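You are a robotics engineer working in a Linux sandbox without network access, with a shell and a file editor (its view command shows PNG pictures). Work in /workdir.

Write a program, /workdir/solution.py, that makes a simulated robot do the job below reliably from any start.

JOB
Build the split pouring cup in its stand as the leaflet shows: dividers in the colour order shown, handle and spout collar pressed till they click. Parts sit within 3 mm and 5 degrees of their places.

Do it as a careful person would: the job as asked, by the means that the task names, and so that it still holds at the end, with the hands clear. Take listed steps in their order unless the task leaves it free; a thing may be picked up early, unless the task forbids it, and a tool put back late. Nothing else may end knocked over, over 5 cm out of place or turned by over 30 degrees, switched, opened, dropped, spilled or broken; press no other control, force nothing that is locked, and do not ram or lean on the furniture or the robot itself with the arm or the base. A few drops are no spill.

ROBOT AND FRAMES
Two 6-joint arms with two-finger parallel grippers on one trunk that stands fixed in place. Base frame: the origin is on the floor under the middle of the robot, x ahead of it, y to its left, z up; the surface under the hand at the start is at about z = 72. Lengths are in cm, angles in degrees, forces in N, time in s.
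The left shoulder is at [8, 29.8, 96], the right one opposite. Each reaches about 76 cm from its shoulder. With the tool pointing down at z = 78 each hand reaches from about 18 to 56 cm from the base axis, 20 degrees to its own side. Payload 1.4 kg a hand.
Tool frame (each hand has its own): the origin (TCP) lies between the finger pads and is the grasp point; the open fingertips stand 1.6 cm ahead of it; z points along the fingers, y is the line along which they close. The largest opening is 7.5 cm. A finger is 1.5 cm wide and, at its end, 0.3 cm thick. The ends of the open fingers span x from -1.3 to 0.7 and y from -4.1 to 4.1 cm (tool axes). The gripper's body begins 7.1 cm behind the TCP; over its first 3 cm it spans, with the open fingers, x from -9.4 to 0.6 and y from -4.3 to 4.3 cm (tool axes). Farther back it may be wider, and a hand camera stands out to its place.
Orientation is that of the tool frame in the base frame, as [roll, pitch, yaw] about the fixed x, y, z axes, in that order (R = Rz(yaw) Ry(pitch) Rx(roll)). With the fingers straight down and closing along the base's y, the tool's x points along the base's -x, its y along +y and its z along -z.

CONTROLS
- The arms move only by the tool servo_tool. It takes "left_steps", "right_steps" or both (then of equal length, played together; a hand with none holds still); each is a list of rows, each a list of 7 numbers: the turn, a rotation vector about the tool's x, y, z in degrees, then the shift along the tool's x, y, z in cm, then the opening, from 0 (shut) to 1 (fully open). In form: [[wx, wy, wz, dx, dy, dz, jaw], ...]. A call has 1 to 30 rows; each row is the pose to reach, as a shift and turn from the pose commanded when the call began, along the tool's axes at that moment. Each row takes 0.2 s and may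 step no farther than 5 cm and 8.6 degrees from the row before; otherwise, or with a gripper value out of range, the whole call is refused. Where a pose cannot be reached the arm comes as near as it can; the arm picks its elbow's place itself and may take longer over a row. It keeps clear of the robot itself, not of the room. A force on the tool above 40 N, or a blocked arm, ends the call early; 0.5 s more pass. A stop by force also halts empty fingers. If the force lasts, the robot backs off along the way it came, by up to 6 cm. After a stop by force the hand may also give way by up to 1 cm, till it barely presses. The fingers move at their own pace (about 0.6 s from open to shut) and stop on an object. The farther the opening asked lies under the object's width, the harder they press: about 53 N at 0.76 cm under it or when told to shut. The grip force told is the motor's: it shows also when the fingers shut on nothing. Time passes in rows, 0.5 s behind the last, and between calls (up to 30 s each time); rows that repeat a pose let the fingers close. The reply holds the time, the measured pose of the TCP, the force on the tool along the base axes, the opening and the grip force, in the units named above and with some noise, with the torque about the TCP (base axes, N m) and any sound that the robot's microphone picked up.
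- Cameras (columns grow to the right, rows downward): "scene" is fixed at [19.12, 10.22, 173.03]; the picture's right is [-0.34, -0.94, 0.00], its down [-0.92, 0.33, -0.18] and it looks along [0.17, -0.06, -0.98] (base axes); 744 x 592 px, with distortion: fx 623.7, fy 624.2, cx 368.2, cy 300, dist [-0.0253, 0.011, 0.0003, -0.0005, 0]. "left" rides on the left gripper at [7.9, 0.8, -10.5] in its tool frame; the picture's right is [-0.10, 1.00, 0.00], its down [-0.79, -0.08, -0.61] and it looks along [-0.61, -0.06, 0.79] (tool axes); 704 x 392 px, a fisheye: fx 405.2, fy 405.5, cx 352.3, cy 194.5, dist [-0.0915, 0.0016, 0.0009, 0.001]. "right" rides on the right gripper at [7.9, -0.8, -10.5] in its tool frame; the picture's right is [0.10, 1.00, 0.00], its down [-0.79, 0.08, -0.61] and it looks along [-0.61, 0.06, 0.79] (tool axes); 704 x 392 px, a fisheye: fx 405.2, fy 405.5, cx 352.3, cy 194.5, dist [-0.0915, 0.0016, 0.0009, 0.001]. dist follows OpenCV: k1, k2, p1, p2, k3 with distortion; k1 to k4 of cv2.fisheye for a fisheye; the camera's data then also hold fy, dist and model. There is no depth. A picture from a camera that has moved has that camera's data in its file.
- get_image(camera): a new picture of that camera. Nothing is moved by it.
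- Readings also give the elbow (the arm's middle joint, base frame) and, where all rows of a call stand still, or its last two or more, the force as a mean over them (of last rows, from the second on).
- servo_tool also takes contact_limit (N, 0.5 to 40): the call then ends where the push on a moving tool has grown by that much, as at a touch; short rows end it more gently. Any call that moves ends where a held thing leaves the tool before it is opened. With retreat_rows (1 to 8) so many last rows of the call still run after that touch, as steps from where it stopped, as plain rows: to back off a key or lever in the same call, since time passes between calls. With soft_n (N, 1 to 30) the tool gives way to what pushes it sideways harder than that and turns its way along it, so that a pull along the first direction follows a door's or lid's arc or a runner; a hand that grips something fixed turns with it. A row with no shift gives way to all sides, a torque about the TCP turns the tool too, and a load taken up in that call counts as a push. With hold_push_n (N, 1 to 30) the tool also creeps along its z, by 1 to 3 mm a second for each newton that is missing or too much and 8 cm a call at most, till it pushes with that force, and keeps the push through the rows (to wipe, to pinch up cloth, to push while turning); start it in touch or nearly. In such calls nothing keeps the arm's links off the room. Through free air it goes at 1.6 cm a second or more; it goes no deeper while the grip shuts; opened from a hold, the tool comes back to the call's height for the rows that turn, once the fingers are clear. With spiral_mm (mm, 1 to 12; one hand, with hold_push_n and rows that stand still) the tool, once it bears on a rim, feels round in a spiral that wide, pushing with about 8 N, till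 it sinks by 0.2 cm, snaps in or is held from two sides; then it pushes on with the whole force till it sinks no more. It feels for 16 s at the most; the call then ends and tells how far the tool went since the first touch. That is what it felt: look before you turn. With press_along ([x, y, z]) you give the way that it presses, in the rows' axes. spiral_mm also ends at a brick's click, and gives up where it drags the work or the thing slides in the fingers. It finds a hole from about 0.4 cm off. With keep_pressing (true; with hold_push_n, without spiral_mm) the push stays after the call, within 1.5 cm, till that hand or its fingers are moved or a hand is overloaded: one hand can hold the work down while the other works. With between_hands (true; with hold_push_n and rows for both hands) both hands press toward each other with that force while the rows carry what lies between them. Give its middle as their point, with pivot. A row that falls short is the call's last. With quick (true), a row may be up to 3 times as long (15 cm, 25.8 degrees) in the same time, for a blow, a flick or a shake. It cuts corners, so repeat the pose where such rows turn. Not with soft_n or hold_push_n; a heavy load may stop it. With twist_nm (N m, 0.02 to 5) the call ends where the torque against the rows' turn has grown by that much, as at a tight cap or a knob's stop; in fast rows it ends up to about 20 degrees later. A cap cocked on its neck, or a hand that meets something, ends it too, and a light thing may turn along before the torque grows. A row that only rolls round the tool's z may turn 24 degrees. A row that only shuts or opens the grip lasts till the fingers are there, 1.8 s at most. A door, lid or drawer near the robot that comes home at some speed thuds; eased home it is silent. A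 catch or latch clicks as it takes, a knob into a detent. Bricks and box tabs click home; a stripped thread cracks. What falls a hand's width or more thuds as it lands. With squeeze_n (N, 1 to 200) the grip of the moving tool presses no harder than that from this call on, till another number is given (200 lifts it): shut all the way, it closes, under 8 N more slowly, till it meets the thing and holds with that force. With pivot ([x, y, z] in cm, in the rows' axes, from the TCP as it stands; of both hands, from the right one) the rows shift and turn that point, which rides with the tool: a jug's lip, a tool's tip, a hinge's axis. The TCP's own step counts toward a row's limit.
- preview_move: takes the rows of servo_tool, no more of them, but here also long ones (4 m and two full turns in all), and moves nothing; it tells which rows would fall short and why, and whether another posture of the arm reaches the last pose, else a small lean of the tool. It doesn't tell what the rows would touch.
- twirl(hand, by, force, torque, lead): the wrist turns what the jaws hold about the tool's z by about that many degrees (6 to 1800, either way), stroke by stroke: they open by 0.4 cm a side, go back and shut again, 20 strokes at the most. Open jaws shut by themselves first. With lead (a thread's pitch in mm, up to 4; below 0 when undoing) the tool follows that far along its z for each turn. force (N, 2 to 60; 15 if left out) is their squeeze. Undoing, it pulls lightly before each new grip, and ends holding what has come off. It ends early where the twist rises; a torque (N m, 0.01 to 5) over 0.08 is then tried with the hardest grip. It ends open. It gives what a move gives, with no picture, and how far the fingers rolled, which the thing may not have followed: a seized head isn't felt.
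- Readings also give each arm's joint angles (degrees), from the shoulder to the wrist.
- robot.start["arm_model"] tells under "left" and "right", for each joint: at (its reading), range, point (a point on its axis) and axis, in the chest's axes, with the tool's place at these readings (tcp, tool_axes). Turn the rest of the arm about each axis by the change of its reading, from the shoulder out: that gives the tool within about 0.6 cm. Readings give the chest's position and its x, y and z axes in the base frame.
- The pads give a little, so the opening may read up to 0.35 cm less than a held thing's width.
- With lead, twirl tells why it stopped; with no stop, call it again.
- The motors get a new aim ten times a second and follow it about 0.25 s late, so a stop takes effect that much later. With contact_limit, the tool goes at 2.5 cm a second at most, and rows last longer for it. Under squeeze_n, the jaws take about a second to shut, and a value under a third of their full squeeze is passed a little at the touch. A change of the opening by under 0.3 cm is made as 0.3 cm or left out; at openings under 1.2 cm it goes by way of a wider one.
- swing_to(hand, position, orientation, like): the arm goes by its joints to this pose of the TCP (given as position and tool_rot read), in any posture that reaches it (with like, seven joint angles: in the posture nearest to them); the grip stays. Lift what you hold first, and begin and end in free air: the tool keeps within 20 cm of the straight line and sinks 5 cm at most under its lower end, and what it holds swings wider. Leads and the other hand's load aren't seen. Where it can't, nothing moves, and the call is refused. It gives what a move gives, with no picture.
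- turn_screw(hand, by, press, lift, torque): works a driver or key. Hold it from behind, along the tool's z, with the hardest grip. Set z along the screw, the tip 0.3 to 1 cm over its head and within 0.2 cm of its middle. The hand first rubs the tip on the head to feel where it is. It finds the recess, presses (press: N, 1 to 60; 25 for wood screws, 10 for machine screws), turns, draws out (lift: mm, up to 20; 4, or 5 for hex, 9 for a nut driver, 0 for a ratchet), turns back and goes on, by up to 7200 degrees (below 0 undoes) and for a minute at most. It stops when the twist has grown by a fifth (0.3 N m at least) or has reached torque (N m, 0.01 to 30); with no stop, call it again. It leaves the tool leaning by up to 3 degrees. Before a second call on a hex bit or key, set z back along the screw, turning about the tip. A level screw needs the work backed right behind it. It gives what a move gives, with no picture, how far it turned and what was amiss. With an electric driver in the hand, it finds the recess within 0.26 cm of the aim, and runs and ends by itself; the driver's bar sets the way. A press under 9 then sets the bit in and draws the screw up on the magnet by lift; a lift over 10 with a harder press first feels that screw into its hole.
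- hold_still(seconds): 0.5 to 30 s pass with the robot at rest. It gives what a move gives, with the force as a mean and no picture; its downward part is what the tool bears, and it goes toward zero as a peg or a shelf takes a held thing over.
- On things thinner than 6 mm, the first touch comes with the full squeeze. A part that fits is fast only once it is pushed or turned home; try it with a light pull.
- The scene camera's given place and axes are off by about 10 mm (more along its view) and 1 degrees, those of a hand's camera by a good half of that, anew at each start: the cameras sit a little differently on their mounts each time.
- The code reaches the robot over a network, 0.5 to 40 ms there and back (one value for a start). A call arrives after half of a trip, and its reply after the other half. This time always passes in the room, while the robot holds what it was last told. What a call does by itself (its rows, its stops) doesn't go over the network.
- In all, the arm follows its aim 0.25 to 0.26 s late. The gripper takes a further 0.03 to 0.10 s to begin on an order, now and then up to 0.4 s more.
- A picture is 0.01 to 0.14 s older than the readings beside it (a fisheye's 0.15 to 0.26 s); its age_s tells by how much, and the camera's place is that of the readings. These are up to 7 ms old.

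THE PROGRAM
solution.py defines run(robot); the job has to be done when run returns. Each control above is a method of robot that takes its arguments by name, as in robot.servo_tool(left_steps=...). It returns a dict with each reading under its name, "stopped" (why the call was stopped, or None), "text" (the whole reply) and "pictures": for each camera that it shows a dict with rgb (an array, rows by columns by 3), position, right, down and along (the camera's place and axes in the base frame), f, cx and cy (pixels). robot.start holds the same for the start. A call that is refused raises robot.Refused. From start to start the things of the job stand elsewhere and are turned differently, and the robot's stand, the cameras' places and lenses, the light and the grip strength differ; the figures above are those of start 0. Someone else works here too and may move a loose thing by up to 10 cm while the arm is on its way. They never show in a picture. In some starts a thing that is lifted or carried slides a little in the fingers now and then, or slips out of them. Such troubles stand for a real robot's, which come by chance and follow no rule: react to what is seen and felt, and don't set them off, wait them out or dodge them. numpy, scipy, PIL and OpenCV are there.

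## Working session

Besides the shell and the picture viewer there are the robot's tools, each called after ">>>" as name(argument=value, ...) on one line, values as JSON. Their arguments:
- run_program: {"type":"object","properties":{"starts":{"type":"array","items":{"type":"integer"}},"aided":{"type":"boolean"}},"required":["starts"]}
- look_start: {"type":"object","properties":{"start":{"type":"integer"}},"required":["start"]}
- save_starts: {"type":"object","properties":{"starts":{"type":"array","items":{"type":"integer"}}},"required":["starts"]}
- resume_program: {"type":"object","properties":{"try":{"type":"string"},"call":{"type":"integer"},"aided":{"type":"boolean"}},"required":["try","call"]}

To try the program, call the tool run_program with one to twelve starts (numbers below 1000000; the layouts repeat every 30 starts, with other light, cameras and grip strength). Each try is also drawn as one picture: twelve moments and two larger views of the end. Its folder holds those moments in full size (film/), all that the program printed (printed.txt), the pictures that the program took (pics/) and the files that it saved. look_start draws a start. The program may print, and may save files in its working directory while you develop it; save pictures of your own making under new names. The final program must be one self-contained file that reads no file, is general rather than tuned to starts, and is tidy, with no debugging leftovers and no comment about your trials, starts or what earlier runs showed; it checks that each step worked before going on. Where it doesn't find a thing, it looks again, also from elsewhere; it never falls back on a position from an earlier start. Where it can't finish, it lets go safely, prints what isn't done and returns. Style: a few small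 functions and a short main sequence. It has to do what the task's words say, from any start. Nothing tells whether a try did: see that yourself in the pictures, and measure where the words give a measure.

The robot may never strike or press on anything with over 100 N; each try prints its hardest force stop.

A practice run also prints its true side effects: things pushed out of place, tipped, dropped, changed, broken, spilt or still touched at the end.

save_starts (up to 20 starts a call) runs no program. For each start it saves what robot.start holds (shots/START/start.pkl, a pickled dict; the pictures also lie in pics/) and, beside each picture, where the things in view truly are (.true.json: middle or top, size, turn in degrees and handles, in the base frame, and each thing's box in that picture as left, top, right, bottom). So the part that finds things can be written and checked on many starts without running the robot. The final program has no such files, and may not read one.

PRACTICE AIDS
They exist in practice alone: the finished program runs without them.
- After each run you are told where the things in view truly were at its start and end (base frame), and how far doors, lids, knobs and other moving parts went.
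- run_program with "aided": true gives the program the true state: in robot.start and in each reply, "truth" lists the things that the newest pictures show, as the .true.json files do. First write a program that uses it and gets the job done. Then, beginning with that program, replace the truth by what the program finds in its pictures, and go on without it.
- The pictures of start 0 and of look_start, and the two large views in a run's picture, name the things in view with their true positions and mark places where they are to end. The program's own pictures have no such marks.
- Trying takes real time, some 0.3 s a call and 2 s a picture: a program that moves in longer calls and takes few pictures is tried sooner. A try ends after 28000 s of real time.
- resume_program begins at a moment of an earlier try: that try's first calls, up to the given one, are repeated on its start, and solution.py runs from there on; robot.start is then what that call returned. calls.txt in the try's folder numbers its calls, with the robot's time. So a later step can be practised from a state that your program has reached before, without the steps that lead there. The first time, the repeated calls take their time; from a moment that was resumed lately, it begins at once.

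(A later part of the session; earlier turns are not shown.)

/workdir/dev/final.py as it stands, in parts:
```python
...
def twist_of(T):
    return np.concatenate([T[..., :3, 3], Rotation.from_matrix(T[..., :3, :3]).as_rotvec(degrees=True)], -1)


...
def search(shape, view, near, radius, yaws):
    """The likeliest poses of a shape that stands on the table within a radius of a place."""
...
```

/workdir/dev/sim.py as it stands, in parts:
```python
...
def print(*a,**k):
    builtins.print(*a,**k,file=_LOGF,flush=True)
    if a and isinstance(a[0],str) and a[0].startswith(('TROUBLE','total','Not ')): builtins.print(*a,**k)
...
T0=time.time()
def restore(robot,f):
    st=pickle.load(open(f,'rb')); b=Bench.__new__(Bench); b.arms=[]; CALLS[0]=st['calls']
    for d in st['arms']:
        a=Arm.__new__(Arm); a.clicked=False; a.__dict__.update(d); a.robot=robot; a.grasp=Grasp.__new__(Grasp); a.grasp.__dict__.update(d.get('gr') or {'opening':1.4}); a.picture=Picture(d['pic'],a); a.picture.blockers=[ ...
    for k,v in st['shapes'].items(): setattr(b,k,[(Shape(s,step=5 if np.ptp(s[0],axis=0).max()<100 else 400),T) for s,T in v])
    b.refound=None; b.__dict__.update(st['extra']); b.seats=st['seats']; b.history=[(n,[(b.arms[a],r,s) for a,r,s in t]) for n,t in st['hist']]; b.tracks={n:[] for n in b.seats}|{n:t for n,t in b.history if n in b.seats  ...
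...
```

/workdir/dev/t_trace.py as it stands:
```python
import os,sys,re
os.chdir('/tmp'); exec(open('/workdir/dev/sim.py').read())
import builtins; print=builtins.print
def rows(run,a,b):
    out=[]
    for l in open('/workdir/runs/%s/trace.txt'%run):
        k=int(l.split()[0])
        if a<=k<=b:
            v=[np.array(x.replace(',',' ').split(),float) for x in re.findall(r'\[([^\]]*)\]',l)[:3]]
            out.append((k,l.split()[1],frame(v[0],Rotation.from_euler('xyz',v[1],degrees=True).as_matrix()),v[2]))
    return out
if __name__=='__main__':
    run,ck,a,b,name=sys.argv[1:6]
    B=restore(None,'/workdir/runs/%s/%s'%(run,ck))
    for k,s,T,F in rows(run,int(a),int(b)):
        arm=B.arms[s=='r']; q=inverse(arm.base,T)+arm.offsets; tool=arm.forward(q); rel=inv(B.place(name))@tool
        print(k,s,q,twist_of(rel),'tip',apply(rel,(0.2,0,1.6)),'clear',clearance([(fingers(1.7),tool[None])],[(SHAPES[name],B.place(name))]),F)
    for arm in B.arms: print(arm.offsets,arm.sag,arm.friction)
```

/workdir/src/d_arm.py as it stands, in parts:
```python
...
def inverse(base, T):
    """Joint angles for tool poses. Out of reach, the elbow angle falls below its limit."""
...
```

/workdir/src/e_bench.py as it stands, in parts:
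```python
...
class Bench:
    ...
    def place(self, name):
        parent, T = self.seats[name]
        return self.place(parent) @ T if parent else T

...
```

>>> run_program(starts=[136,137,138,139,140,141,143,144,147,149])

```text
start 136: the program ran to its end; ended at 1114 s after 750 calls; force stops 0; side effects: none; picture: runs/047_start136/film.png
truly, at the start (base frame, cm): split cup body middle [69.8, 14.9, 76.2], turned 21.0 degrees; blue divider middle [45.4, 14.5, 77.5], turned -142.0 degrees; yellow divider middle [39.7, 10.1, 77.5], turned -142.0 degrees; purple divider middle [36.9, 7.9, 77.5], turned -142.0 degrees; teal divider middle [48.3, 16.7, 77.5], turned -142.0 degrees; red divider middle [42.6, 12.3, 77.5], turned -142.0 degrees; cup handle middle [33.2, 5.0, 78.1], turned -142.0 degrees; spout collar middle [63.5, 31.6, 73.4], turned 75.0 degrees; divider holder middle [40.5, 10.7, 76.1], turned -142.0 degrees; yellow painting t-shirt middle [22.2, -29.9, 72.2], its own corners (two of the hem, then the upper outer ends) [[26.8, -58.1, 72.2], [50.4, -34.6, 72.2], [31.9, -4.0, 72.3], [-3.8, -39.7, 72.3]], the middle of its top edge [7.9, -15.6, 72.2], 100% lying open; cup stand middle [52.7, 2.5, 74.1], turned -135.0 degrees
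truly, at the end (base frame, cm): split cup body middle [52.2, 2.9, 77.4], turned -135.0 degrees; blue divider middle [55.4, 5.1, 78.5], turned -135.0 degrees; yellow divider middle [54.1, 3.8, 78.5], turned -135.0 degrees; purple divider middle [52.7, 2.4, 78.5], turned -135.0 degrees; teal divider middle [51.4, 1.1, 78.5], turned -135.0 degrees; red divider middle [50.0, -0.3, 78.5], turned -135.0 degrees; cup handle middle [48.9, 6.2, 77.8], turned -136.0 degrees; spout collar middle [53.8, 1.3, 82.3], turned -135.0 degrees; yellow painting t-shirt middle [22.2, -29.9, 72.2], its own corners (two of the hem, then the upper outer ends) [[26.8, -58.1, 72.2], [50.4, -34.6, 72.2], [31.9, -4.0, 72.3], [-3.8, -39.7, 72.3]], the middle of its top edge [7.9, -15.6, 72.2], 100% lying open; divider holder middle [40.3, 10.8, 76.1], turned -142.0 degrees
TROUBLE the left arm was held up
TROUBLE the fingers did not get the collar
total 1939 s, 750 calls

start 137: the program crashed; ended at 965 s after 644 calls; force stops 0; side effects: none; picture: runs/047_start137/film.png
truly, at the start (base frame, cm): split cup body middle [77.9, 18.4, 76.2], turned -138.0 degrees; blue divider middle [46.7, 14.6, 77.5], turned -141.0 degrees; yellow divider middle [41.1, 10.0, 77.5], turned -141.0 degrees; purple divider middle [38.3, 7.7, 77.5], turned -141.0 degrees; teal divider middle [49.5, 16.8, 77.5], turned -141.0 degrees; red divider middle [43.9, 12.3, 77.5], turned -141.0 degrees; cup handle middle [34.7, 4.7, 78.1], turned -141.0 degrees; spout collar middle [63.7, 23.9, 73.4], turned -47.0 degrees; divider holder middle [41.9, 10.6, 76.1], turned -141.0 degrees; yellow painting t-shirt middle [29.2, -30.0, 72.2], its own corners (two of the hem, then the upper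 outer ends) [[33.9, -58.1, 72.2], [57.4, -34.6, 72.2], [39.0, -4.0, 72.3], [3.3, -39.7, 72.3]], the middle of its top edge [14.9, -15.6, 72.2], 100% lying open; cup stand middle [59.8, 2.5, 74.1], turned -135.0 degrees
truly, at the end (base frame, cm): split cup body middle [58.1, 4.0, 77.8], turned -135.0 degrees; blue divider middle [60.8, 6.7, 79.1], turned -135.0 degrees; yellow divider middle [59.5, 5.3, 79.1], turned -135.0 degrees; purple divider middle [58.1, 4.0, 79.1], turned -135.0 degrees; teal divider middle [56.8, 2.6, 79.1], turned -136.0 degrees; red divider middle [55.4, 1.3, 79.1], turned -136.0 degrees; cup handle middle [55.1, 7.0, 75.9], turned -135.0 degrees; spout collar middle [60.9, 1.2, 80.1], turned -135.0 degrees; cup stand middle [59.8, 2.5, 74.1], turned -135.0 degrees; divider holder middle [41.6, 10.4, 76.1], turned -141.0 degrees; split cup leaflet middle [86.0, -0.7, 85.3], turned -130.0 degrees
n"](Robot())
  File "<string>", line 68, in run
  File "/workdir/src/h_handle.py", line 288, in run
    install(bench, name, target, seat)
    ~~~~~~~^^^^^^^^^^^^^^^^^^^^^^^^^^^
  File "<string>", line 65, in install
  File "/workdir/src/h_handle.py", line 265, in install
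    if arm and assemble(bench, arm, target, seat):
               ~~~~~~~~^^^^^^^^^^^^^^^^^^^^^^^^^^
  File "<string>", line 72, in assemble
  File "/workdir/src/h_handle.py", line 204, in assemble
    clicked = click and click(bench, arm)
                        ~~~~~^^^^^^^^^^^^
  File "/workdir/src/h_handle.py", line 183, in click_collar
    seize(bench, helper, 'collar', grasp)
    ~~~~~^^^^^^^^^^^^^^^^^^^^^^^^^^^^^^^^
  File "/workdir/src/h_handle.py", line 60, in seize
    find_again(bench, root(bench, name))
    ~~~~~~~~~~^^^^^^^^^^^^^^^^^^^^^^^^^^
  File "/workdir/src/h_handle.py", line 27, in find_again
    find(bench, name, [bench.glance(PATCH, T) for _ in range(2)], T[:3, 3], 16)
                       ~~~~~~~~~~~~^^^^^^^^^^
  File "/workdir/src/e_bench.py", line 184, in glance
    return self.peer(arm, [(shape, T)], reach=reach, apart=(arm.tool @ arm.mount)[:3, 3])
           ~~~~~~~~~^^^^^^^^^^^^^^^^^^^^^^^^^^^^^^^^^^^^^^^^^^^^^^^^^^^^^^^^^^^^^^^^^^^^^
  File "/workdir/src/e_bench.py", line 174, in peer
    self.travel(arm, self.viewpoint(arm, subjects, (reach[0] + farther / 2, reach[1] + farther), **wishes))
                     ~~~~~~~~~~~~~~^^^^^^^^^^^^^^^^^^^^^^^^^^^^^^^^^^^^^^^^^^^^^^^^^^^^^^^^^^^^^^^^^^^^^^^
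  File "/workdir/src/e_bench.py", line 158, in viewpoint
    usable = usable[clearance(arm.bulk(joints[usable]), self.obstacles(arm) + list(busy)) > 3.2]
                                                        ~~~~~~~~~~~~~~^^^^^
  File "/workdir/src/e_bench.py", line 41, in obstacles
    return self.things() + self.furniture + self.unseen + self.other(arm).bulk()
           ~~~~~~~~~~~^^
  File "/workdir/src/e_bench.py", line 37, in things
    return [(SHAPES[name], self.place(name)) for name, (parent, _) in self.seats.items()
                           ~~~~~~~~~~^^^^^^
  File "/workdir/src/e_bench.py", line 20, in place
    return self.place(parent) @ T if parent else T
           ~~~~~~~~~~^^^^^^^^
  File "/workdir/src/e_bench.py", line 20, in place
    return self.place(parent) @ T if parent else T
           ~~~~~~~~~~^^^^^^^^
  File "/workdir/src/e_bench.py", line 19, in place
    parent, T = self.seats[name]
                ~~~~~~~~~~^^^^^^
KeyError: 'stand'

start 138: the program ran to its end; ended at 210 s after 40 calls; force stops 0; side effects: none; picture: runs/047_start138/film.png
truly, at the start (base frame, cm): split cup body middle [61.6, 10.4, 76.2], turned -22.0 degrees; blue divider middle [44.0, 5.1, 77.5], turned -151.0 degrees; yellow divider middle [37.7, 1.6, 77.5], turned -151.0 degrees; purple divider middle [34.6, -0.1, 77.5], turned -151.0 degrees; teal divider middle [47.2, 6.8, 77.5], turned -151.0 degrees; red divider middle [40.9, 3.4, 77.5], turned -151.0 degrees; cup handle middle [30.5, -2.4, 78.1], turned -151.0 degrees; spout collar middle [56.8, 26.3, 73.4], turned -128.0 degrees; divider holder middle [38.6, 2.1, 76.1], turned -151.0 degrees; cup stand middle [52.7, -4.6, 74.1], turned -135.0 degrees; yellow painting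 t-shirt middle [22.2, -37.0, 72.2], its own corners (two of the hem, then the upper outer ends) [[26.8, -65.2, 72.2], [50.4, -41.6, 72.2], [31.9, -11.1, 72.3], [-3.8, -46.8, 72.3]], the middle of its top edge [7.9, -22.7, 72.2], 100% lying open; split cup leaflet middle [63.6, -18.8, 85.3], turned -134.0 degrees
truly, at the end (base frame, cm): split cup body middle [61.6, 10.4, 76.2], turned -22.0 degrees; blue divider middle [44.0, 5.1, 77.5], turned -151.0 degrees; yellow divider middle [37.7, 1.6, 77.5], turned -151.0 degrees; purple divider middle [34.6, -0.1, 77.5], turned -151.0 degrees; teal divider middle [47.2, 6.8, 77.5], turned -151.0 degrees; red divider middle [40.9, 3.4, 77.5], turned -151.0 degrees; cup handle middle [30.5, -2.4, 78.1], turned -151.0 degrees; spout collar middle [56.8, 26.3, 73.4], turned -128.0 degrees; yellow painting t-shirt middle [22.2, -37.0, 72.2], its own corners (two of the hem, then the upper outer ends) [[26.8, -65.2, 72.2], [50.4, -41.6, 72.2], [31.9, -11.1, 72.3], [-3.8, -46.8, 72.3]], the middle of its top edge [7.9, -22.7, 72.2], 100% lying open; split cup leaflet middle [63.6, -18.8, 85.3], turned -134.0 degrees; divider holder middle [38.6, 2.1, 76.1], turned -151.0 degrees
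Not fitted: body, handle, collar, teal, blue, red, yellow, purple (the body is not to be found).
total 884 s, 40 calls

start 139: the program ran to its end; ended at 843 s after 582 calls; force stops 0; side effects: none; picture: runs/047_start139/film.png
truly, at the start (base frame, cm): split cup body middle [63.5, 13.5, 76.2], turned 48.0 degrees; blue divider middle [44.7, 12.2, 77.5], turned -129.0 degrees; yellow divider middle [40.2, 6.7, 77.5], turned -129.0 degrees; purple divider middle [37.9, 3.9, 77.5], turned -129.0 degrees; teal divider middle [47.0, 15.0, 77.5], turned -129.0 degrees; red divider middle [42.4, 9.4, 77.5], turned -129.0 degrees; cup handle middle [34.9, 0.2, 78.1], turned -129.0 degrees; spout collar middle [62.8, 37.4, 73.4], turned 64.0 degrees; divider holder middle [40.8, 7.4, 76.1], turned -129.0 degrees; yellow painting t-shirt middle [22.2, -29.9, 72.2], its own corners (two of the hem, then the upper outer ends) [[26.8, -58.1, 72.2], [50.4, -34.6, 72.2], [31.9, -4.0, 72.3], [-3.8, -39.7, 72.3]], the middle of its top edge [7.9, -15.6, 72.2], 100% lying open; cup stand middle [52.7, 2.5, 74.1], turned -135.0 degrees; split cup leaflet middle [66.9, -11.4, 85.3], turned -131.0 degrees
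truly, at the end (base frame, cm): split cup body middle [52.4, 2.9, 77.4], turned -135.0 degrees; blue divider middle [55.5, 5.3, 78.5], turned -135.0 degrees; yellow divider middle [54.2, 3.9, 78.5], turned -135.0 degrees; purple divider middle [52.9, 2.5, 78.5], turned -135.0 degrees; teal divider middle [51.5, 1.2, 78.5], turned -135.0 degrees; red divider middle [50.2, -0.2, 78.5], turned -135.0 degrees; cup handle middle [49.0, 6.3, 77.8], turned -135.0 degrees; spout collar middle [53.9, 1.4, 82.3], turned -135.0 degrees; yellow painting t-shirt middle [22.2, -29.9, 72.2], its own corners (two of the hem, then the upper outer ends) [[26.8, -58.1, 72.2], [50.4, -34.6, 72.2], [31.9, -4.0, 72.3], [-3.8, -39.7, 72.3]], the middle of its top edge [7.9, -15.6, 72.2], 100% lying open; divider holder middle [40.6, 7.4, 76.1], turned -130.0 degrees; split cup leaflet middle [66.9, -11.4, 85.3], turned -131.0 degrees
total 1606 s, 582 calls

start 140: the program ran to its end; ended at 1188 s after 797 calls; force stops 0; side effects: none; picture: runs/047_start140/film.png
truly, at the start (base frame, cm): split cup body middle [70.6, 16.6, 76.2], turned 31.0 degrees; blue divider middle [51.0, 12.5, 77.5], turned -138.0 degrees; yellow divider middle [45.7, 7.7, 77.5], turned -138.0 degrees; purple divider middle [43.0, 5.3, 77.5], turned -138.0 degrees; teal divider middle [53.7, 14.9, 77.5], turned -138.0 degrees; red divider middle [48.4, 10.1, 77.5], turned -138.0 degrees; cup handle middle [39.6, 2.1, 78.1], turned -138.0 degrees; spout collar middle [60.3, 27.0, 73.4], turned 154.0 degrees; divider holder middle [46.4, 8.4, 76.1], turned -138.0 degrees; cup stand middle [56.2, -1.0, 74.1], turned -135.0 degrees; yellow painting t-shirt middle [25.7, -33.5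, 72.2], its own corners (two of the hem, then the upper outer ends) [[30.4, -61.6, 72.2], [53.9, -38.1, 72.2], [35.5, -7.5, 72.3], [-0.2, -43.2, 72.3]], the middle of its top edge [11.4, -19.2, 72.2], 100% lying open
truly, at the end (base frame, cm): split cup body middle [55.8, -0.7, 77.4], turned -135.0 degrees; blue divider middle [59.0, 1.5, 78.5], turned -135.0 degrees; yellow divider middle [57.6, 0.2, 78.5], turned -135.0 degrees; purple divider middle [56.2, -1.1, 78.5], turned -135.0 degrees; teal divider middle [54.9, -2.5, 78.5], turned -135.0 degrees; red divider middle [53.6, -3.8, 78.5], turned -135.0 degrees; cup handle middle [52.5, 2.6, 77.8], turned -135.0 degrees; spout collar middle [57.3, -2.3, 82.3], turned -135.0 degrees; yellow painting t-shirt middle [25.7, -33.5, 72.2], its own corners (two of the hem, then the upper outer ends) [[30.4, -61.6, 72.2], [53.9, -38.1, 72.2], [35.5, -7.5, 72.3], [-0.2, -43.2, 72.3]], the middle of its top edge [11.4, -19.2, 72.2], 100% lying open; divider holder middle [46.3, 8.4, 76.1], turned -138.0 degrees
TROUBLE the left arm does not get to its place
TROUBLE there is no clear way for the right arm
TROUBLE the left camera finds no place to look from
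TROUBLE the right arm was held up
total 1945 s, 797 calls

start 141: the program ran to its end; ended at 1398 s after 858 calls; force stops 0; side effects: none; picture: runs/047_start141/film.png
truly, at the start (base frame, cm): split cup body middle [64.5, 1.3, 76.2], turned 122.0 degrees; blue divider middle [47.2, 7.2, 77.5], turned -135.0 degrees; yellow divider middle [42.1, 2.2, 77.5], turned -135.0 degrees; purple divider middle [39.6, -0.4, 77.5], turned -135.0 degrees; teal divider middle [49.8, 9.8, 77.5], turned -135.0 degrees; red divider middle [44.7, 4.7, 77.5], turned -135.0 degrees; cup handle middle [36.3, -3.7, 78.1], turned -135.0 degrees; spout collar middle [60.6, 23.6, 73.4], turned 108.0 degrees; divider holder middle [42.8, 2.9, 76.1], turned -135.0 degrees; cup stand middle [52.7, -11.7, 74.1], turned -135.0 degrees; yellow painting t-shirt middle [22.2, -44.1, 72.2], its own corners (two of the hem, then the upper outer ends) [[26.8, -72.3, 72.2], [50.3, -48.7, 72.2], [31.9, -18.1, 72.3], [-3.8, -53.8, 72.3]], the middle of its top edge [7.8, -29.8, 72.2], 100% lying open
truly, at the end (base frame, cm): split cup body middle [52.2, -11.3, 77.4], turned -135.0 degrees; blue divider middle [55.4, -9.0, 78.5], turned -135.0 degrees; yellow divider middle [54.0, -10.3, 78.5], turned -135.0 degrees; purple divider middle [52.7, -11.7, 78.5], turned -135.0 degrees; teal divider middle [51.4, -13.0, 78.5], turned -135.0 degrees; red divider middle [50.0, -14.4, 78.5], turned -135.0 degrees; cup handle middle [48.9, -7.9, 77.8], turned -135.0 degrees; spout collar middle [53.8, -12.8, 82.3], turned -135.0 degrees; yellow painting t-shirt middle [22.2, -44.1, 72.2], its own corners (two of the hem, then the upper outer ends) [[26.8, -72.3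, 72.2], [50.3, -48.7, 72.2], [31.9, -18.1, 72.3], [-3.8, -53.8, 72.3]], the middle of its top edge [7.8, -29.8, 72.2], 100% lying open; cup stand middle [52.7, -11.7, 74.1], turned -135.0 degrees
TROUBLE the fingers did not get the body
TROUBLE the fingers did not get the body
TROUBLE the body was not where it had been
TROUBLE the yellow was not where it had been
TROUBLE the purple was not where it had been
total 2190 s, 858 calls

start 143: the program ran to its end; ended at 178 s after 73 calls; force stops 0; side effects: none; picture: runs/047_start143/film.png
truly, at the start (base frame, cm): split cup body middle [79.6, 25.3, 76.2], turned -40.0 degrees; blue divider middle [40.9, 17.9, 77.5], turned -126.0 degrees; yellow divider middle [36.7, 12.1, 77.5], turned -126.0 degrees; purple divider middle [34.6, 9.2, 77.5], turned -126.0 degrees; teal divider middle [43.1, 20.9, 77.5], turned -126.0 degrees; red divider middle [38.8, 15.0, 77.5], turned -126.0 degrees; cup handle middle [31.9, 5.4, 78.1], turned -126.0 degrees; spout collar middle [60.2, 29.5, 73.4], turned 122.0 degrees; divider holder middle [37.3, 12.9, 76.1], turned -126.0 degrees; yellow painting t-shirt middle [25.7, -26.4, 72.2], its own corners (two of the hem, then the upper outer ends) [[30.3, -54.6, 72.2], [53.9, -31.0, 72.2], [35.5, -0.5, 72.3], [-0.2, -36.2, 72.3]], the middle of its top edge [11.4, -12.1, 72.2], 100% lying open; cup stand middle [56.2, 6.0, 74.1], turned -135.0 degrees
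truly, at the end (base frame, cm): split cup body middle [75.8, 25.1, 76.2], turned -30.0 degrees; blue divider middle [40.9, 17.9, 77.5], turned -126.0 degrees; yellow divider middle [36.7, 12.1, 77.5], turned -126.0 degrees; purple divider middle [34.6, 9.2, 77.5], turned -126.0 degrees; teal divider middle [43.1, 20.9, 77.5], turned -126.0 degrees; red divider middle [38.8, 15.0, 77.5], turned -126.0 degrees; cup handle middle [31.9, 5.4, 78.1], turned -126.0 degrees; spout collar middle [59.9, 29.6, 73.4], turned 121.0 degrees; yellow painting t-shirt middle [25.7, -26.4, 72.2], its own corners (two of the hem, then the upper outer ends) [[30.3, -54.6, 72.2], [53.9, -31.0, 72.2], [35.5, -0.5, 72.3], [-0.2, -36.2, 72.3]], the middle of its top edge [11.4, -12.1, 72.2], 100% lying open; divider holder middle [37.3, 12.9, 76.1], turned -126.0 degrees
TROUBLE no grasp brings the body to its place
TROUBLE no grasp brings the body to its place
TROUBLE no grasp brings the body to its place
TROUBLE no grasp brings the body to its place
TROUBLE the left arm was held up
Not fitted: body, handle, collar, teal, blue, red, yellow, purple (the left arm was held up).
total 647 s, 73 calls

start 144: the program ran to its end; ended at 1040 s after 683 calls; force stops 0; side effects: none; picture: runs/047_start144/film.png
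truly, at the start (base frame, cm): split cup body middle [75.0, 18.0, 76.2], turned -27.0 degrees; blue divider middle [43.9, 10.9, 77.5], turned -139.0 degrees; yellow divider middle [38.4, 6.2, 77.5], turned -139.0 degrees; purple divider middle [35.7, 3.8, 77.5], turned -139.0 degrees; teal divider middle [46.6, 13.3, 77.5], turned -139.0 degrees; red divider middle [41.1, 8.5, 77.5], turned -139.0 degrees; cup handle middle [32.3, 0.6, 78.1], turned -139.0 degrees; spout collar middle [54.6, 25.8, 73.4], turned 94.0 degrees; divider holder middle [39.2, 6.8, 76.1], turned -139.0 degrees; yellow painting t-shirt middle [25.7, -33.5, 72.2], its own corners (two of the hem, then the upper outer ends) [[30.4, -61.6, 72.2], [53.9, -38.1, 72.2], [35.5, -7.5, 72.3], [-0.2, -43.2, 72.3]], the middle of its top edge [11.4, -19.2, 72.2], 100% lying open; cup stand middle [56.2, -1.0, 74.1], turned -135.0 degrees
truly, at the end (base frame, cm): split cup body middle [55.7, -0.6, 77.4], turned -135.0 degrees; blue divider middle [58.9, 1.6, 78.5], turned -135.0 degrees; yellow divider middle [57.6, 0.3, 78.5], turned -135.0 degrees; purple divider middle [56.3, -1.1, 78.5], turned -135.0 degrees; teal divider middle [54.9, -2.5, 78.5], turned -135.0 degrees; red divider middle [53.6, -3.8, 78.5], turned -135.0 degrees; cup handle middle [52.4, 2.7, 77.8], turned -135.0 degrees; spout collar middle [57.3, -2.2, 82.3], turned -135.0 degrees; yellow painting t-shirt middle [25.7, -33.5, 72.2], its own corners (two of the hem, then the upper outer ends) [[30.4, -61.6, 72.2], [53.9, -38.1, 72.2], [35.5, -7.5, 72.3], [-0.2, -43.2, 72.3]], the middle of its top edge [11.4, -19.2, 72.2], 100% lying open; divider holder middle [38.8, 6.6, 76.1], turned -139.0 degrees
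TROUBLE the body was not where it had been
TROUBLE there is no clear way for the right arm
TROUBLE there is no clear way for the right arm
total 1812 s, 683 calls

start 147: the program ran to its end; ended at 985 s after 696 calls; force stops 0; side effects: none; picture: runs/047_start147/film.png
truly, at the start (base frame, cm): split cup body middle [69.6, 8.2, 76.2], turned 110.0 degrees; blue divider middle [43.3, 8.3, 77.5], turned -143.0 degrees; yellow divider middle [37.5, 3.9, 77.5], turned -143.0 degrees; purple divider middle [34.7, 1.8, 77.5], turned -143.0 degrees; teal divider middle [46.2, 10.4, 77.5], turned -143.0 degrees; red divider middle [40.4, 6.1, 77.5], turned -143.0 degrees; cup handle middle [30.9, -1.1, 78.1], turned -143.0 degrees; spout collar middle [55.8, 19.1, 73.4], turned 85.0 degrees; divider holder middle [38.3, 4.5, 76.1], turned -143.0 degrees; cup stand middle [52.7, -4.6, 74.1], turned -135.0 degrees; yellow painting t-shirt middle [22.2, -37.0, 72.2], its own corners (two of the hem, then the upper outer ends) [[26.8, -65.2, 72.2], [50.3, -41.6, 72.2], [31.9, -11.1, 72.3], [-3.8, -46.8, 72.3]], the middle of its top edge [7.8, -22.7, 72.2], 100% lying open; split cup leaflet middle [73.8, -14.4, 85.3], turned -135.0 degrees
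truly, at the end (base frame, cm): split cup body middle [52.1, -4.2, 77.4], turned -135.0 degrees; blue divider middle [55.3, -1.9, 78.5], turned -135.0 degrees; yellow divider middle [54.0, -3.3, 78.5], turned -135.0 degrees; purple divider middle [52.6, -4.6, 78.5], turned -135.0 degrees; teal divider middle [51.3, -6.0, 78.5], turned -135.0 degrees; red divider middle [50.0, -7.3, 78.5], turned -135.0 degrees; cup handle middle [48.8, -0.8, 77.8], turned -135.0 degrees; spout collar middle [53.7, -5.7, 82.3], turned -135.0 degrees; yellow painting t-shirt middle [22.2, -37.0, 72.2], its own corners (two of the hem, then the upper outer ends) [[26.8, -65.2, 72.2], [50.3, -41.6, 72.2], [31.9, -11.1, 72.3], [-3.8, -46.8, 72.3]], the middle of its top edge [7.8, -22.7, 72.2], 100% lying open; divider holder middle [38.2, 4.4, 76.1], turned -143.0 degrees
TROUBLE the fingers did not get the body
TROUBLE the left arm was held up
total 1791 s, 696 calls

start 149: the program ran to its end; ended at 934 s after 626 calls; force stops 0; side effects: none; picture: runs/047_start149/film.png
truly, at the start (base frame, cm): split cup body middle [69.7, 12.7, 76.2], turned 86.0 degrees; blue divider middle [47.0, 7.2, 77.5], turned -131.0 degrees; yellow divider middle [42.3, 1.7, 77.5], turned -131.0 degrees; purple divider middle [40.0, -1.0, 77.5], turned -131.0 degrees; teal divider middle [49.4, 9.9, 77.5], turned -131.0 degrees; red divider middle [44.7, 4.5, 77.5], turned -131.0 degrees; cup handle middle [37.0, -4.6, 78.1], turned -131.0 degrees; spout collar middle [57.2, 20.9, 73.4], turned -128.0 degrees; divider holder middle [43.0, 2.5, 76.1], turned -131.0 degrees; cup stand middle [52.7, -4.6, 74.1], turned -135.0 degrees; yellow painting t-shirt middle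 [22.2, -37.0, 72.2], its own corners (two of the hem, then the upper outer ends) [[26.8, -65.2, 72.2], [50.3, -41.6, 72.2], [31.9, -11.1, 72.3], [-3.8, -46.8, 72.3]], the middle of its top edge [7.8, -22.7, 72.2], 100% lying open; split cup leaflet middle [76.2, -11.5, 85.3], turned -131.0 degrees
truly, at the end (base frame, cm): split cup body middle [52.2, -4.3, 77.4], turned -135.0 degrees; blue divider middle [55.4, -2.0, 78.5], turned -135.0 degrees; yellow divider middle [54.1, -3.4, 78.5], turned -135.0 degrees; purple divider middle [52.7, -4.7, 78.5], turned -135.0 degrees; teal divider middle [51.4, -6.1, 78.5], turned -135.0 degrees; red divider middle [50.1, -7.4, 78.5], turned -135.0 degrees; cup handle middle [48.9, -1.0, 77.8], turned -135.0 degrees; spout collar middle [53.8, -5.8, 82.3], turned -135.0 degrees; yellow painting t-shirt middle [22.2, -37.0, 72.2], its own corners (two of the hem, then the upper outer ends) [[26.8, -65.2, 72.2], [50.3, -41.6, 72.2], [31.9, -11.1, 72.3], [-3.8, -46.8, 72.3]], the middle of its top edge [7.8, -22.7, 72.2], 100% lying open; divider holder middle [42.8, 2.3, 76.1], turned -130.0 degrees
total 1617 s, 626 calls
```

```bash
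cd /workdir; grep -n -E "TROUBLE|snap|thud|stopped|^plan|checkpoint" runs/047_start137/log.txt | cut -c1-150 | tail -14; tail -52 runs/047_start137/log.txt | cut -c1-160
```

```text
115:== checkpoint purple_picked call 279 1113 s
135:== checkpoint teal call 328 1199 s
137:plan teal left [  -0.     -0.46    9.74 -102.8   102.8    39.46] False
141:== checkpoint teal_picked call 347 1223 s
161:== checkpoint red call 410 1339 s
163:plan red left [  -0.     -0.44    9.76 -104.09  104.09   37.89] False
167:== checkpoint red_picked call 435 1367 s
187:== checkpoint handle call 485 1467 s
189:plan handle left [  -0.     -2.44    4.13 -114.04  114.04   24.24] False
193:== checkpoint handle_picked call 510 1490 s
213:   <552> heard: snap
215:== checkpoint collar call 558 1571 s
217:plan collar left [  -6.13   -0.04    2.86 -104.09  104.09   37.89] False
220:== checkpoint collar_picked call 577 1602 s
   f087 <514> l handle 72 0.38 [ 0.01  0.04  0.02  0.5   0.13 -0.14]
   f088 <516> r body 222 0.77 [ 0.16 -0.33  0.06 -0.32  0.08  0.17]
   f089 <516> r handle 120 0.48 [-0.61 -0.3  -0.23 -1.42  1.02  0.39]
   f090 <518> r body 257 0.79 [-0.21  0.23 -0.02 -0.65  0.21 -0.16]
   f091 <518> r handle 98 0.54 [-0.51 -0.3  -0.21 -1.9   0.45 -0.44]
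  seen [-0.48 -1.39  3.13 -1.07  0.56 -0.42]
   f092 <527> r body 249 0.82 [-0.56 -0.27 -0.05 -0.66  0.27  0.03]
   f093 <527> r handle 80 0.52 [-0.31 -0.01  0.19  0.06  0.01 -0.17]
  seen [-0.13 -0.22  3.13  0.02 -0.14 -0.14]
  down [0. 0. 2. 0. 0. 0.] [-0.1  -0.07  2.03 -0.08 -0.03 -0.  ]
  down [0.  0.  1.2 0.  0.  0. ] [ 0.03 -0.02  1.32 -0.17  0.07 -0.06]
  down [0.   0.   0.45 0.   0.   0.  ] [ 0.07  0.01  0.36 -0.18 -0.1   0.15]
  down [-0.  -0.  -0.3  0.   0.   0. ] [ 0.   -0.04  0.05 -0.18 -0.11  0.05]
  press left 3.0 [ 0.   -0.06 -0.02 -0.    0.    0.  ] 1.47 False
  press left 6.0 [ 0.03 -0.13  0.04  0.09  0.11  0.01] 1.47 False
  press left 9.0 [ 0.1  -0.19  0.13  0.19  0.21  0.01] 1.47 False
  press left 12.0 [ 0.16 -0.21  0.19  0.08  0.31  0.01] 1.47 False
  press left 15.0 [ 0.25 -0.23  0.28  0.17  0.41  0.02] 1.47 False
  press left 18.0 [ 0.39 -0.27  0.37  0.26  0.72  0.02] 1.47 False
   <552> heard: snap
  press left 21.0 [ 3.37 -0.49  1.22  0.88  6.26 -0.8 ] 1.49 True
== checkpoint collar call 558 1571 s
   f094 <562> l collar 383 0.55 [-0.47  0.43  0.23  0.8   0.4   0.72]
plan collar left [  -6.13   -0.04    2.86 -104.09  104.09   37.89] False
   f095 <566> l collar 216 0.43 [ 0.13 -0.26 -0.09 -0.02  0.25 -0.31]
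   f096 <577> l collar 185 0.48 [-0.05  0.13  0.09 -0.95  0.07  0.47]
== checkpoint collar_picked call 577 1602 s
   f097 <583> l collar 186 0.49 [ 0.02 -0.04 -0.03  0.39  0.16  0.25]
   f098 <585> r body 33 0.22 [ 1.13  1.78  0.05  0.68 -0.67  1.01]
   f099 <589> r body 61 0.40 [-0.42 -0.46  0.86 -0.68  1.12 -1.67]
   f100 <589> r collar 257 0.53 [-0.36  0.54 -1.23  0.12 -1.28  1.33]
   f101 <592> r body 34 0.26 [0.06 1.07 0.54 0.44 0.26 0.4 ]
   f102 <595> r body 54 0.33 [-0.2   0.01 -0.03 -0.1   0.24  0.38]
   f103 <595> r collar 229 0.51 [ 0.15  0.62 -1.39 -0.93 -0.38  0.84]
  seen [-0.28  0.17  1.16 -0.09 -0.31  0.98]
  down [ 0.59 -0.59  1.    6.    5.    0.  ] [ 0.54 -0.44  0.99  6.55  4.83  0.22]
  down [0.59 0.31 1.   6.   5.   0.  ] [0.59 0.24 1.06 5.65 4.97 0.18]
  down [ 0.58  0.28  0.91  3.    5.   -0.  ] [0.71 0.22 0.88 2.77 4.93 0.07]
  down [0.57 0.1  0.67 0.   5.   0.  ] [ 0.66  0.09  0.77 -0.09  4.88 -0.15]
  down [-0.48  0.    0.67  0.    5.    0.  ] [-0.43  0.03  0.77  0.15  4.95 -0.11]
  down [-0.49  0.    0.41  0.    2.5   0.  ] [-0.43  0.04  0.55  0.02  2.26  0.16]
  down [-0.4   0.    0.15  0.    0.    0.  ] [-0.43  0.26  0.51  0.58  0.08 -0.15]
  down [ 0.   0.  -0.3  0.   0.   0. ] [-0.13  0.33  0.33  0.91  0.36 -0.08]
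  press left 3.0 [-0.1   0.05 -0.05 -0.22 -0.22  0.05] 0.21 False
  press left 6.0 [ 0.23  0.14 -0.1  -0.39  0.49 -0.03] 0.21 False
  press left 9.0 [ 0.48  0.21 -0.07 -0.68  0.98 -0.06] 0.22 False
  press left 12.0 [ 0.63  0.32 -0.02 -1.2   1.45 -0.01] 0.22 False
  press left 15.0 [ 0.81  0.37  0.09 -1.56  2.54  0.1 ] 0.24 False
  press left 18.0 [ 0.98  0.3   0.19 -2.14  3.46  0.76] 0.26 False
  press left 21.0 [ 1.29  0.26  0.45 -3.08  4.96  2.24] 0.29 False
   f104 <644> r collar 75 0.20 [ 0.48  1.28 -0.1   0.49 -0.1   0.51]
total 1783 s, 644 calls
```

View /workdir/runs/047_start137/film.png

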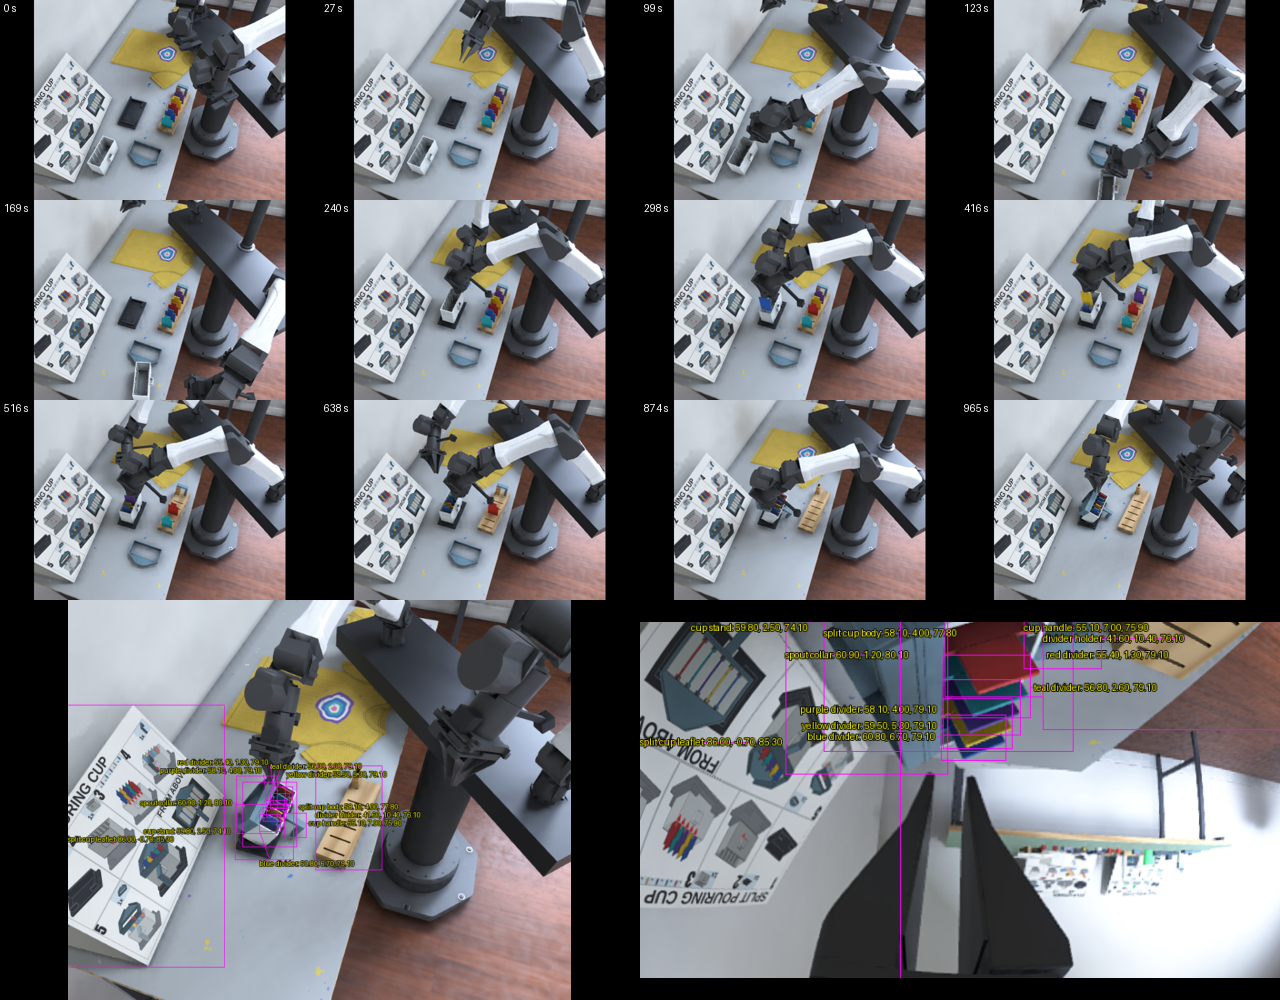

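```bash
cd /workdir; cat > dev/t_press.py <<'E'
exec(open('/workdir/dev/t_trace.py').read().split("if __name__")[0])
for d in sorted(glob.glob('/workdir/runs/04[67]_*')):
    cks=glob.glob(d+'/ck*_collar.pkl')
    if not cks: continue
    B=restore(None,cks[0]); log=open(d+'/log.txt').read(); seg=log[log.rindex('handle_picked'):log.index('checkpoint collar call')]
    n=seg.count('  press'); k=int(re.search(r'<(\d+)> heard: snap',seg).group(1)); R=rows(os.path.basename(d),k-n,k+3)
    arm=B.arms[R[0][1]=='r']; P=B.place('body'); T0=R[0][2]
    print(os.path.basename(d),arm.side,'lean',twist_of(arm.grip)[3:].round(),'q',inverse(arm.base,T0).round())
    for j,(c,s,T,F) in enumerate(R):
        if j in (n//2,n-1,n,n+3): print('    ',3*j,'shift',P[:3,:3].T@(T-T0)[:3,3],'rot',P[:3,:3].T@T0[:3,:3]@twist_of(inv(T0)@T)[3:],'F',(-P[:3,:3].T@F).round(1))
E
OMP_NUM_THREADS=1 python dev/t_press.py
```

```text
046_start120 left lean [-121.  121.   13.] q [-41.  48.  73.  44.  -2.  -5.]
     9 shift [ 0.06 -0.01 -0.09] rot [-0.1  -0.09 -0.12] F [-0.5  0.2 -8.4]
     15 shift [ 0.11 -0.06 -0.23] rot [-0.3  -0.09 -0.12] F [  1.3   1.4 -13.7]
     18 shift [ 0.15 -0.1  -0.39] rot [-0.41 -0.38 -0.2 ] F [ -0.5   2.6 -16.2]
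     27 shift [ 0.03 -0.04 -0.02] rot [-0.01 -0.19 -0.05] F [ 1.3 -0.8  0.9]
046_start122 left lean [-118.  119.   17.] q [-24.  53.  65.  45.  -5. -22.]
     12 shift [ 0.21 -0.02 -0.18] rot [-0.11 -0.19 -0.16] F [ -0.   -0.4 -11.4]
     21 shift [ 0.37 -0.05 -0.44] rot [ 0.09 -0.19 -0.26] F [  0.1   3.  -21.8]
     24 shift [ 0.48 -0.14 -0.62] rot [-0.11 -0.28 -0.29] F [  2.    2.8 -23.5]
     33 shift [ 0.16 -0.02 -0.07] rot [ 0.09 -0.19 -0.06] F [-1.  4. -2.]
046_start124 left lean [-114.  114.   23.] q [-30.  54.  64.  37.  -7. -15.]
     6 shift [-0.01 -0.04  0.  ] rot [-0.   -0.09 -0.04] F [-0.8  2.7 -4.2]
     12 shift [ 0.03 -0.1  -0.2 ] rot [ 0.2  -0.01  0.  ] F [  0.8  -1.2 -12.2]
     15 shift [ 0.08 -0.2  -0.35] rot [ 0.01  0.18 -0.11] F [  1.6  -0.8 -14.5]
     24 shift [-0.04 -0.06  0.03] rot [ 0.01  0.18 -0.01] F [-0.6  2.3 -0.7]
046_start126 left lean [-114.  114.   24.] q [-25.  57.  58.  39.  -9. -19.]
     6 shift [ 0.02 -0.02 -0.08] rot [-0.1  0.  -0.1] F [ 1.4 -2.4 -7.1]
     12 shift [ 0.11 -0.08 -0.3 ] rot [-0.5  -0.09 -0.04] F [ -0.4   3.3 -11.5]
     15 shift [ 0.14 -0.11 -0.49] rot [-0.8  -0.26 -0.13] F [  0.4   2.1 -14.2]
     24 shift [-0.03 -0.11 -0.02] rot [-0.5  -0.09  0.16] F [-2.2  5.   0.1]
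046_start127 left lean [-116.  116.   20.] q [-34.  60.  53.  50.  -5. -11.]
     9 shift [ 0.21 -0.1  -0.07] rot [-0.3   0.1  -0.27] F [-0.3 -1.6 -8.9]
     18 shift [ 0.14 -0.21 -0.16] rot [-0.8   0.1  -0.27] F [  0.5   3.3 -17.1]
     21 shift [ 0.14 -0.28 -0.31] rot [-1.    0.1  -0.27] F [ -0.9   6.4 -19.5]
     30 shift [ 0.1   0.02 -0.04] rot [-0.  -0.  -0.1] F [-0.1 -1.1  2.2]
046_start133 left lean [-116.  115.   21.] q [-36.  55.  62.  41.  -3. -10.]
     6 shift [ 0.12 -0.02  0.02] rot [-0.1  -0.09 -0.14] F [ 0.1 -1.8 -4.2]
     12 shift [ 0.26 -0.05 -0.14] rot [-0.3  -0.18 -0.28] F [ -0.2   3.7 -10.9]
     15 shift [ 0.32 -0.12 -0.3 ] rot [-0.4  -0.18 -0.37] F [ -0.1   0.7 -15.3]
     24 shift [ 0.02 -0.08  0.14] rot [-0.4   0.01  0.  ] F [-0.3 -0.3  2.4]
046_start134 left lean [-116.  117.   20.] q [-36.  55.  62.  42.  -5. -10.]
     9 shift [ 0.04 -0.04 -0.13] rot [-0.2   0.01  0.  ] F [-0.7  3.  -8.3]
     18 shift [ 0.14 -0.13 -0.4 ] rot [-0.4   0.02  0.  ] F [  0.4   4.6 -15.9]
     21 shift [ 0.15 -0.16 -0.54] rot [-0.5   0.02  0.  ] F [  1.2   1.8 -20.4]
     30 shift [-0.07 -0.13  0.22] rot [-0.4  -0.07  0.06] F [-0.6  0.4  3.3]
046_start135 left lean [-120.  120.   13.] q [-35.  49.  73.  43.  -3. -12.]
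     6 shift [ 0.23  0.01 -0.04] rot [ 0.09 -0.1  -0.23] F [ 0.3 -1.6 -8.1]
     12 shift [ 0.28  0.01 -0.21] rot [-0.01 -0.1  -0.23] F [  0.9   0.3 -12.3]
     15 shift [ 0.25 -0.1  -0.38] rot [-0.09  0.1  -0.17] F [ -1.7   1.1 -14.7]
     24 shift [-0.01 -0.06 -0.02] rot [-0.09  0.2  -0.04] F [-0.5 -0.2 -1.8]
047_start136 left lean [-118.  119.   16.] q [-29.  55.  62.  51.  -3. -21.]
     6 shift [ 0.01 -0.04 -0.02] rot [ 0.  -0.  -0.1] F [ 0.4 -0.6 -6.4]
     12 shift [ 0.04 -0.11 -0.1 ] rot [-0.09  0.11 -0.18] F [ -0.6   0.7 -11.6]
     15 shift [ 0.05 -0.17 -0.21] rot [-0.19  0.11 -0.28] F [ -0.1  -0.2 -14.3]
     24 shift [ 0.01  0.02 -0.04] rot [ 0.01  0.1  -0.08] F [-0.8  2.3  1.5]
047_start137 left lean [-112.  112.   27.] q [-24.  54.  63.  35. -10. -21.]
     9 shift [ 0.2  -0.03 -0.16] rot [-0.21 -0.16 -0.1 ] F [ 0.4  2.  -7.4]
     18 shift [ 0.27 -0.18 -0.52] rot [-0.72 -0.21 -0.14] F [  0.1   2.9 -15.4]
     21 shift [ 0.47 -2.42 -2.72] rot [-6.27 -1.06  0.3 ] F [  0.5   5.1 -15.2]
     30 shift [ 0.22 -2.23 -1.91] rot [-5.45 -0.66  0.51] F [0.5 4.7 4.2]
047_start139 left lean [-120.  120.   15.] q [-29.  54.  64.  50.  -2. -17.]
     9 shift [ 0.14 -0.02 -0.06] rot [-0.3 -0.  -0.2] F [-1.7  3.3 -7.6]
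     18 shift [ 0.14 -0.04 -0.17] rot [-1.2  -0.3  -0.26] F [ -1.    5.4 -15.6]
     21 shift [ 0.2  -0.09 -0.32] rot [-1.3  -0.3  -0.26] F [ -0.4   4.4 -19.3]
     30 shift [-0.11  0.02  0.17] rot [-0.3 -0.   0.2] F [-1.5  4.4  1.5]
047_start140 left lean [-114.  113.   24.] q [-30.  53.  66.  35.  -7. -17.]
     6 shift [ 0.07 -0.06 -0.05] rot [-0.  0. -0.] F [ 0.   1.4 -6.5]
     12 shift [ 0.12 -0.09 -0.22] rot [-0.11 -0.17 -0.09] F [  0.8  -0.2 -10.1]
     15 shift [ 0.15 -0.16 -0.41] rot [-0.31 -0.06 -0.04] F [ -1.    2.2 -14.1]
     24 shift [ 0.06 -0.04 -0.02] rot [-0.08  0.19 -0.21] F [-1.3  3.3 -1.8]
047_start141 left lean [-109.  110.   31.] q [-39.  60.  56.  37.  -4.  -4.]
     9 shift [ 0.06 -0.2  -0.09] rot [-0.41  0.16 -0.11] F [ 1.   0.2 -9.5]
     18 shift [ 0.07 -0.5  -0.27] rot [-1.12  0.39 -0.07] F [  0.7   3.1 -18.4]
     21 shift [ 0.04 -0.73 -0.5 ] rot [-1.51  0.1  -0.01] F [ -0.1   3.  -21.1]
     30 shift [ 0.09 -0.05 -0.04] rot [-0.18 -0.37  0.02] F [ 0.3 -0.8 -0.4]
047_start144 left lean [-115.  117.   21.] q [-31.  55.  61.  40.  -4. -15.]
     9 shift [ 0.19 -0.04 -0.19] rot [ 0.  -0.  -0.2] F [-1.2  3.  -6.6]
     18 shift [ 0.34 -0.03 -0.5 ] rot [-0.2  -0.08 -0.34] F [ -0.5   4.2 -15.2]
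     21 shift [ 0.39 -0.1  -0.69] rot [-0.31 -0.17 -0.38] F [ -0.9   5.1 -18.6]
     30 shift [-0.09 -0.01  0.1 ] rot [ 0.  -0.  -0.1] F [ 1.2 -5.   0.4]
047_start147 left lean [-116.  115.   21.] q [-35.  53.  65.  38.  -6.  -7.]
     9 shift [ 0.2  -0.03 -0.12] rot [-0.1  -0.09 -0.24] F [ 0.6 -2.2 -8.4]
     15 shift [ 0.27 -0.08 -0.34] rot [-0.3  -0.09 -0.34] F [ -0.8   3.9 -12.8]
     18 shift [ 0.27 -0.11 -0.51] rot [-0.4 -0.  -0.3] F [ -0.    2.3 -17.6]
     27 shift [ 0.08 -0.09  0.14] rot [-0.3   0.18 -0.12] F [ 1.2 -1.9  1.9]
047_start149 left lean [-116.  115.   22.] q [-35.  54.  64.  40.  -4.  -7.]
     12 shift [ 0.17 -0.08 -0.16] rot [-0.4  -0.02 -0.2 ] F [ -1.    3.2 -10.4]
     21 shift [ 0.2 -0.2 -0.4] rot [-0.5   0.07 -0.26] F [  0.3   3.  -18.7]
     24 shift [ 0.24 -0.38 -0.64] rot [-0.9   0.04 -0.26] F [ -0.    2.5 -22.2]
     33 shift [-0.02 -0.09 -0.05] rot [ 0. -0. -0.] F [-0.7  0.8 -0.7]
```

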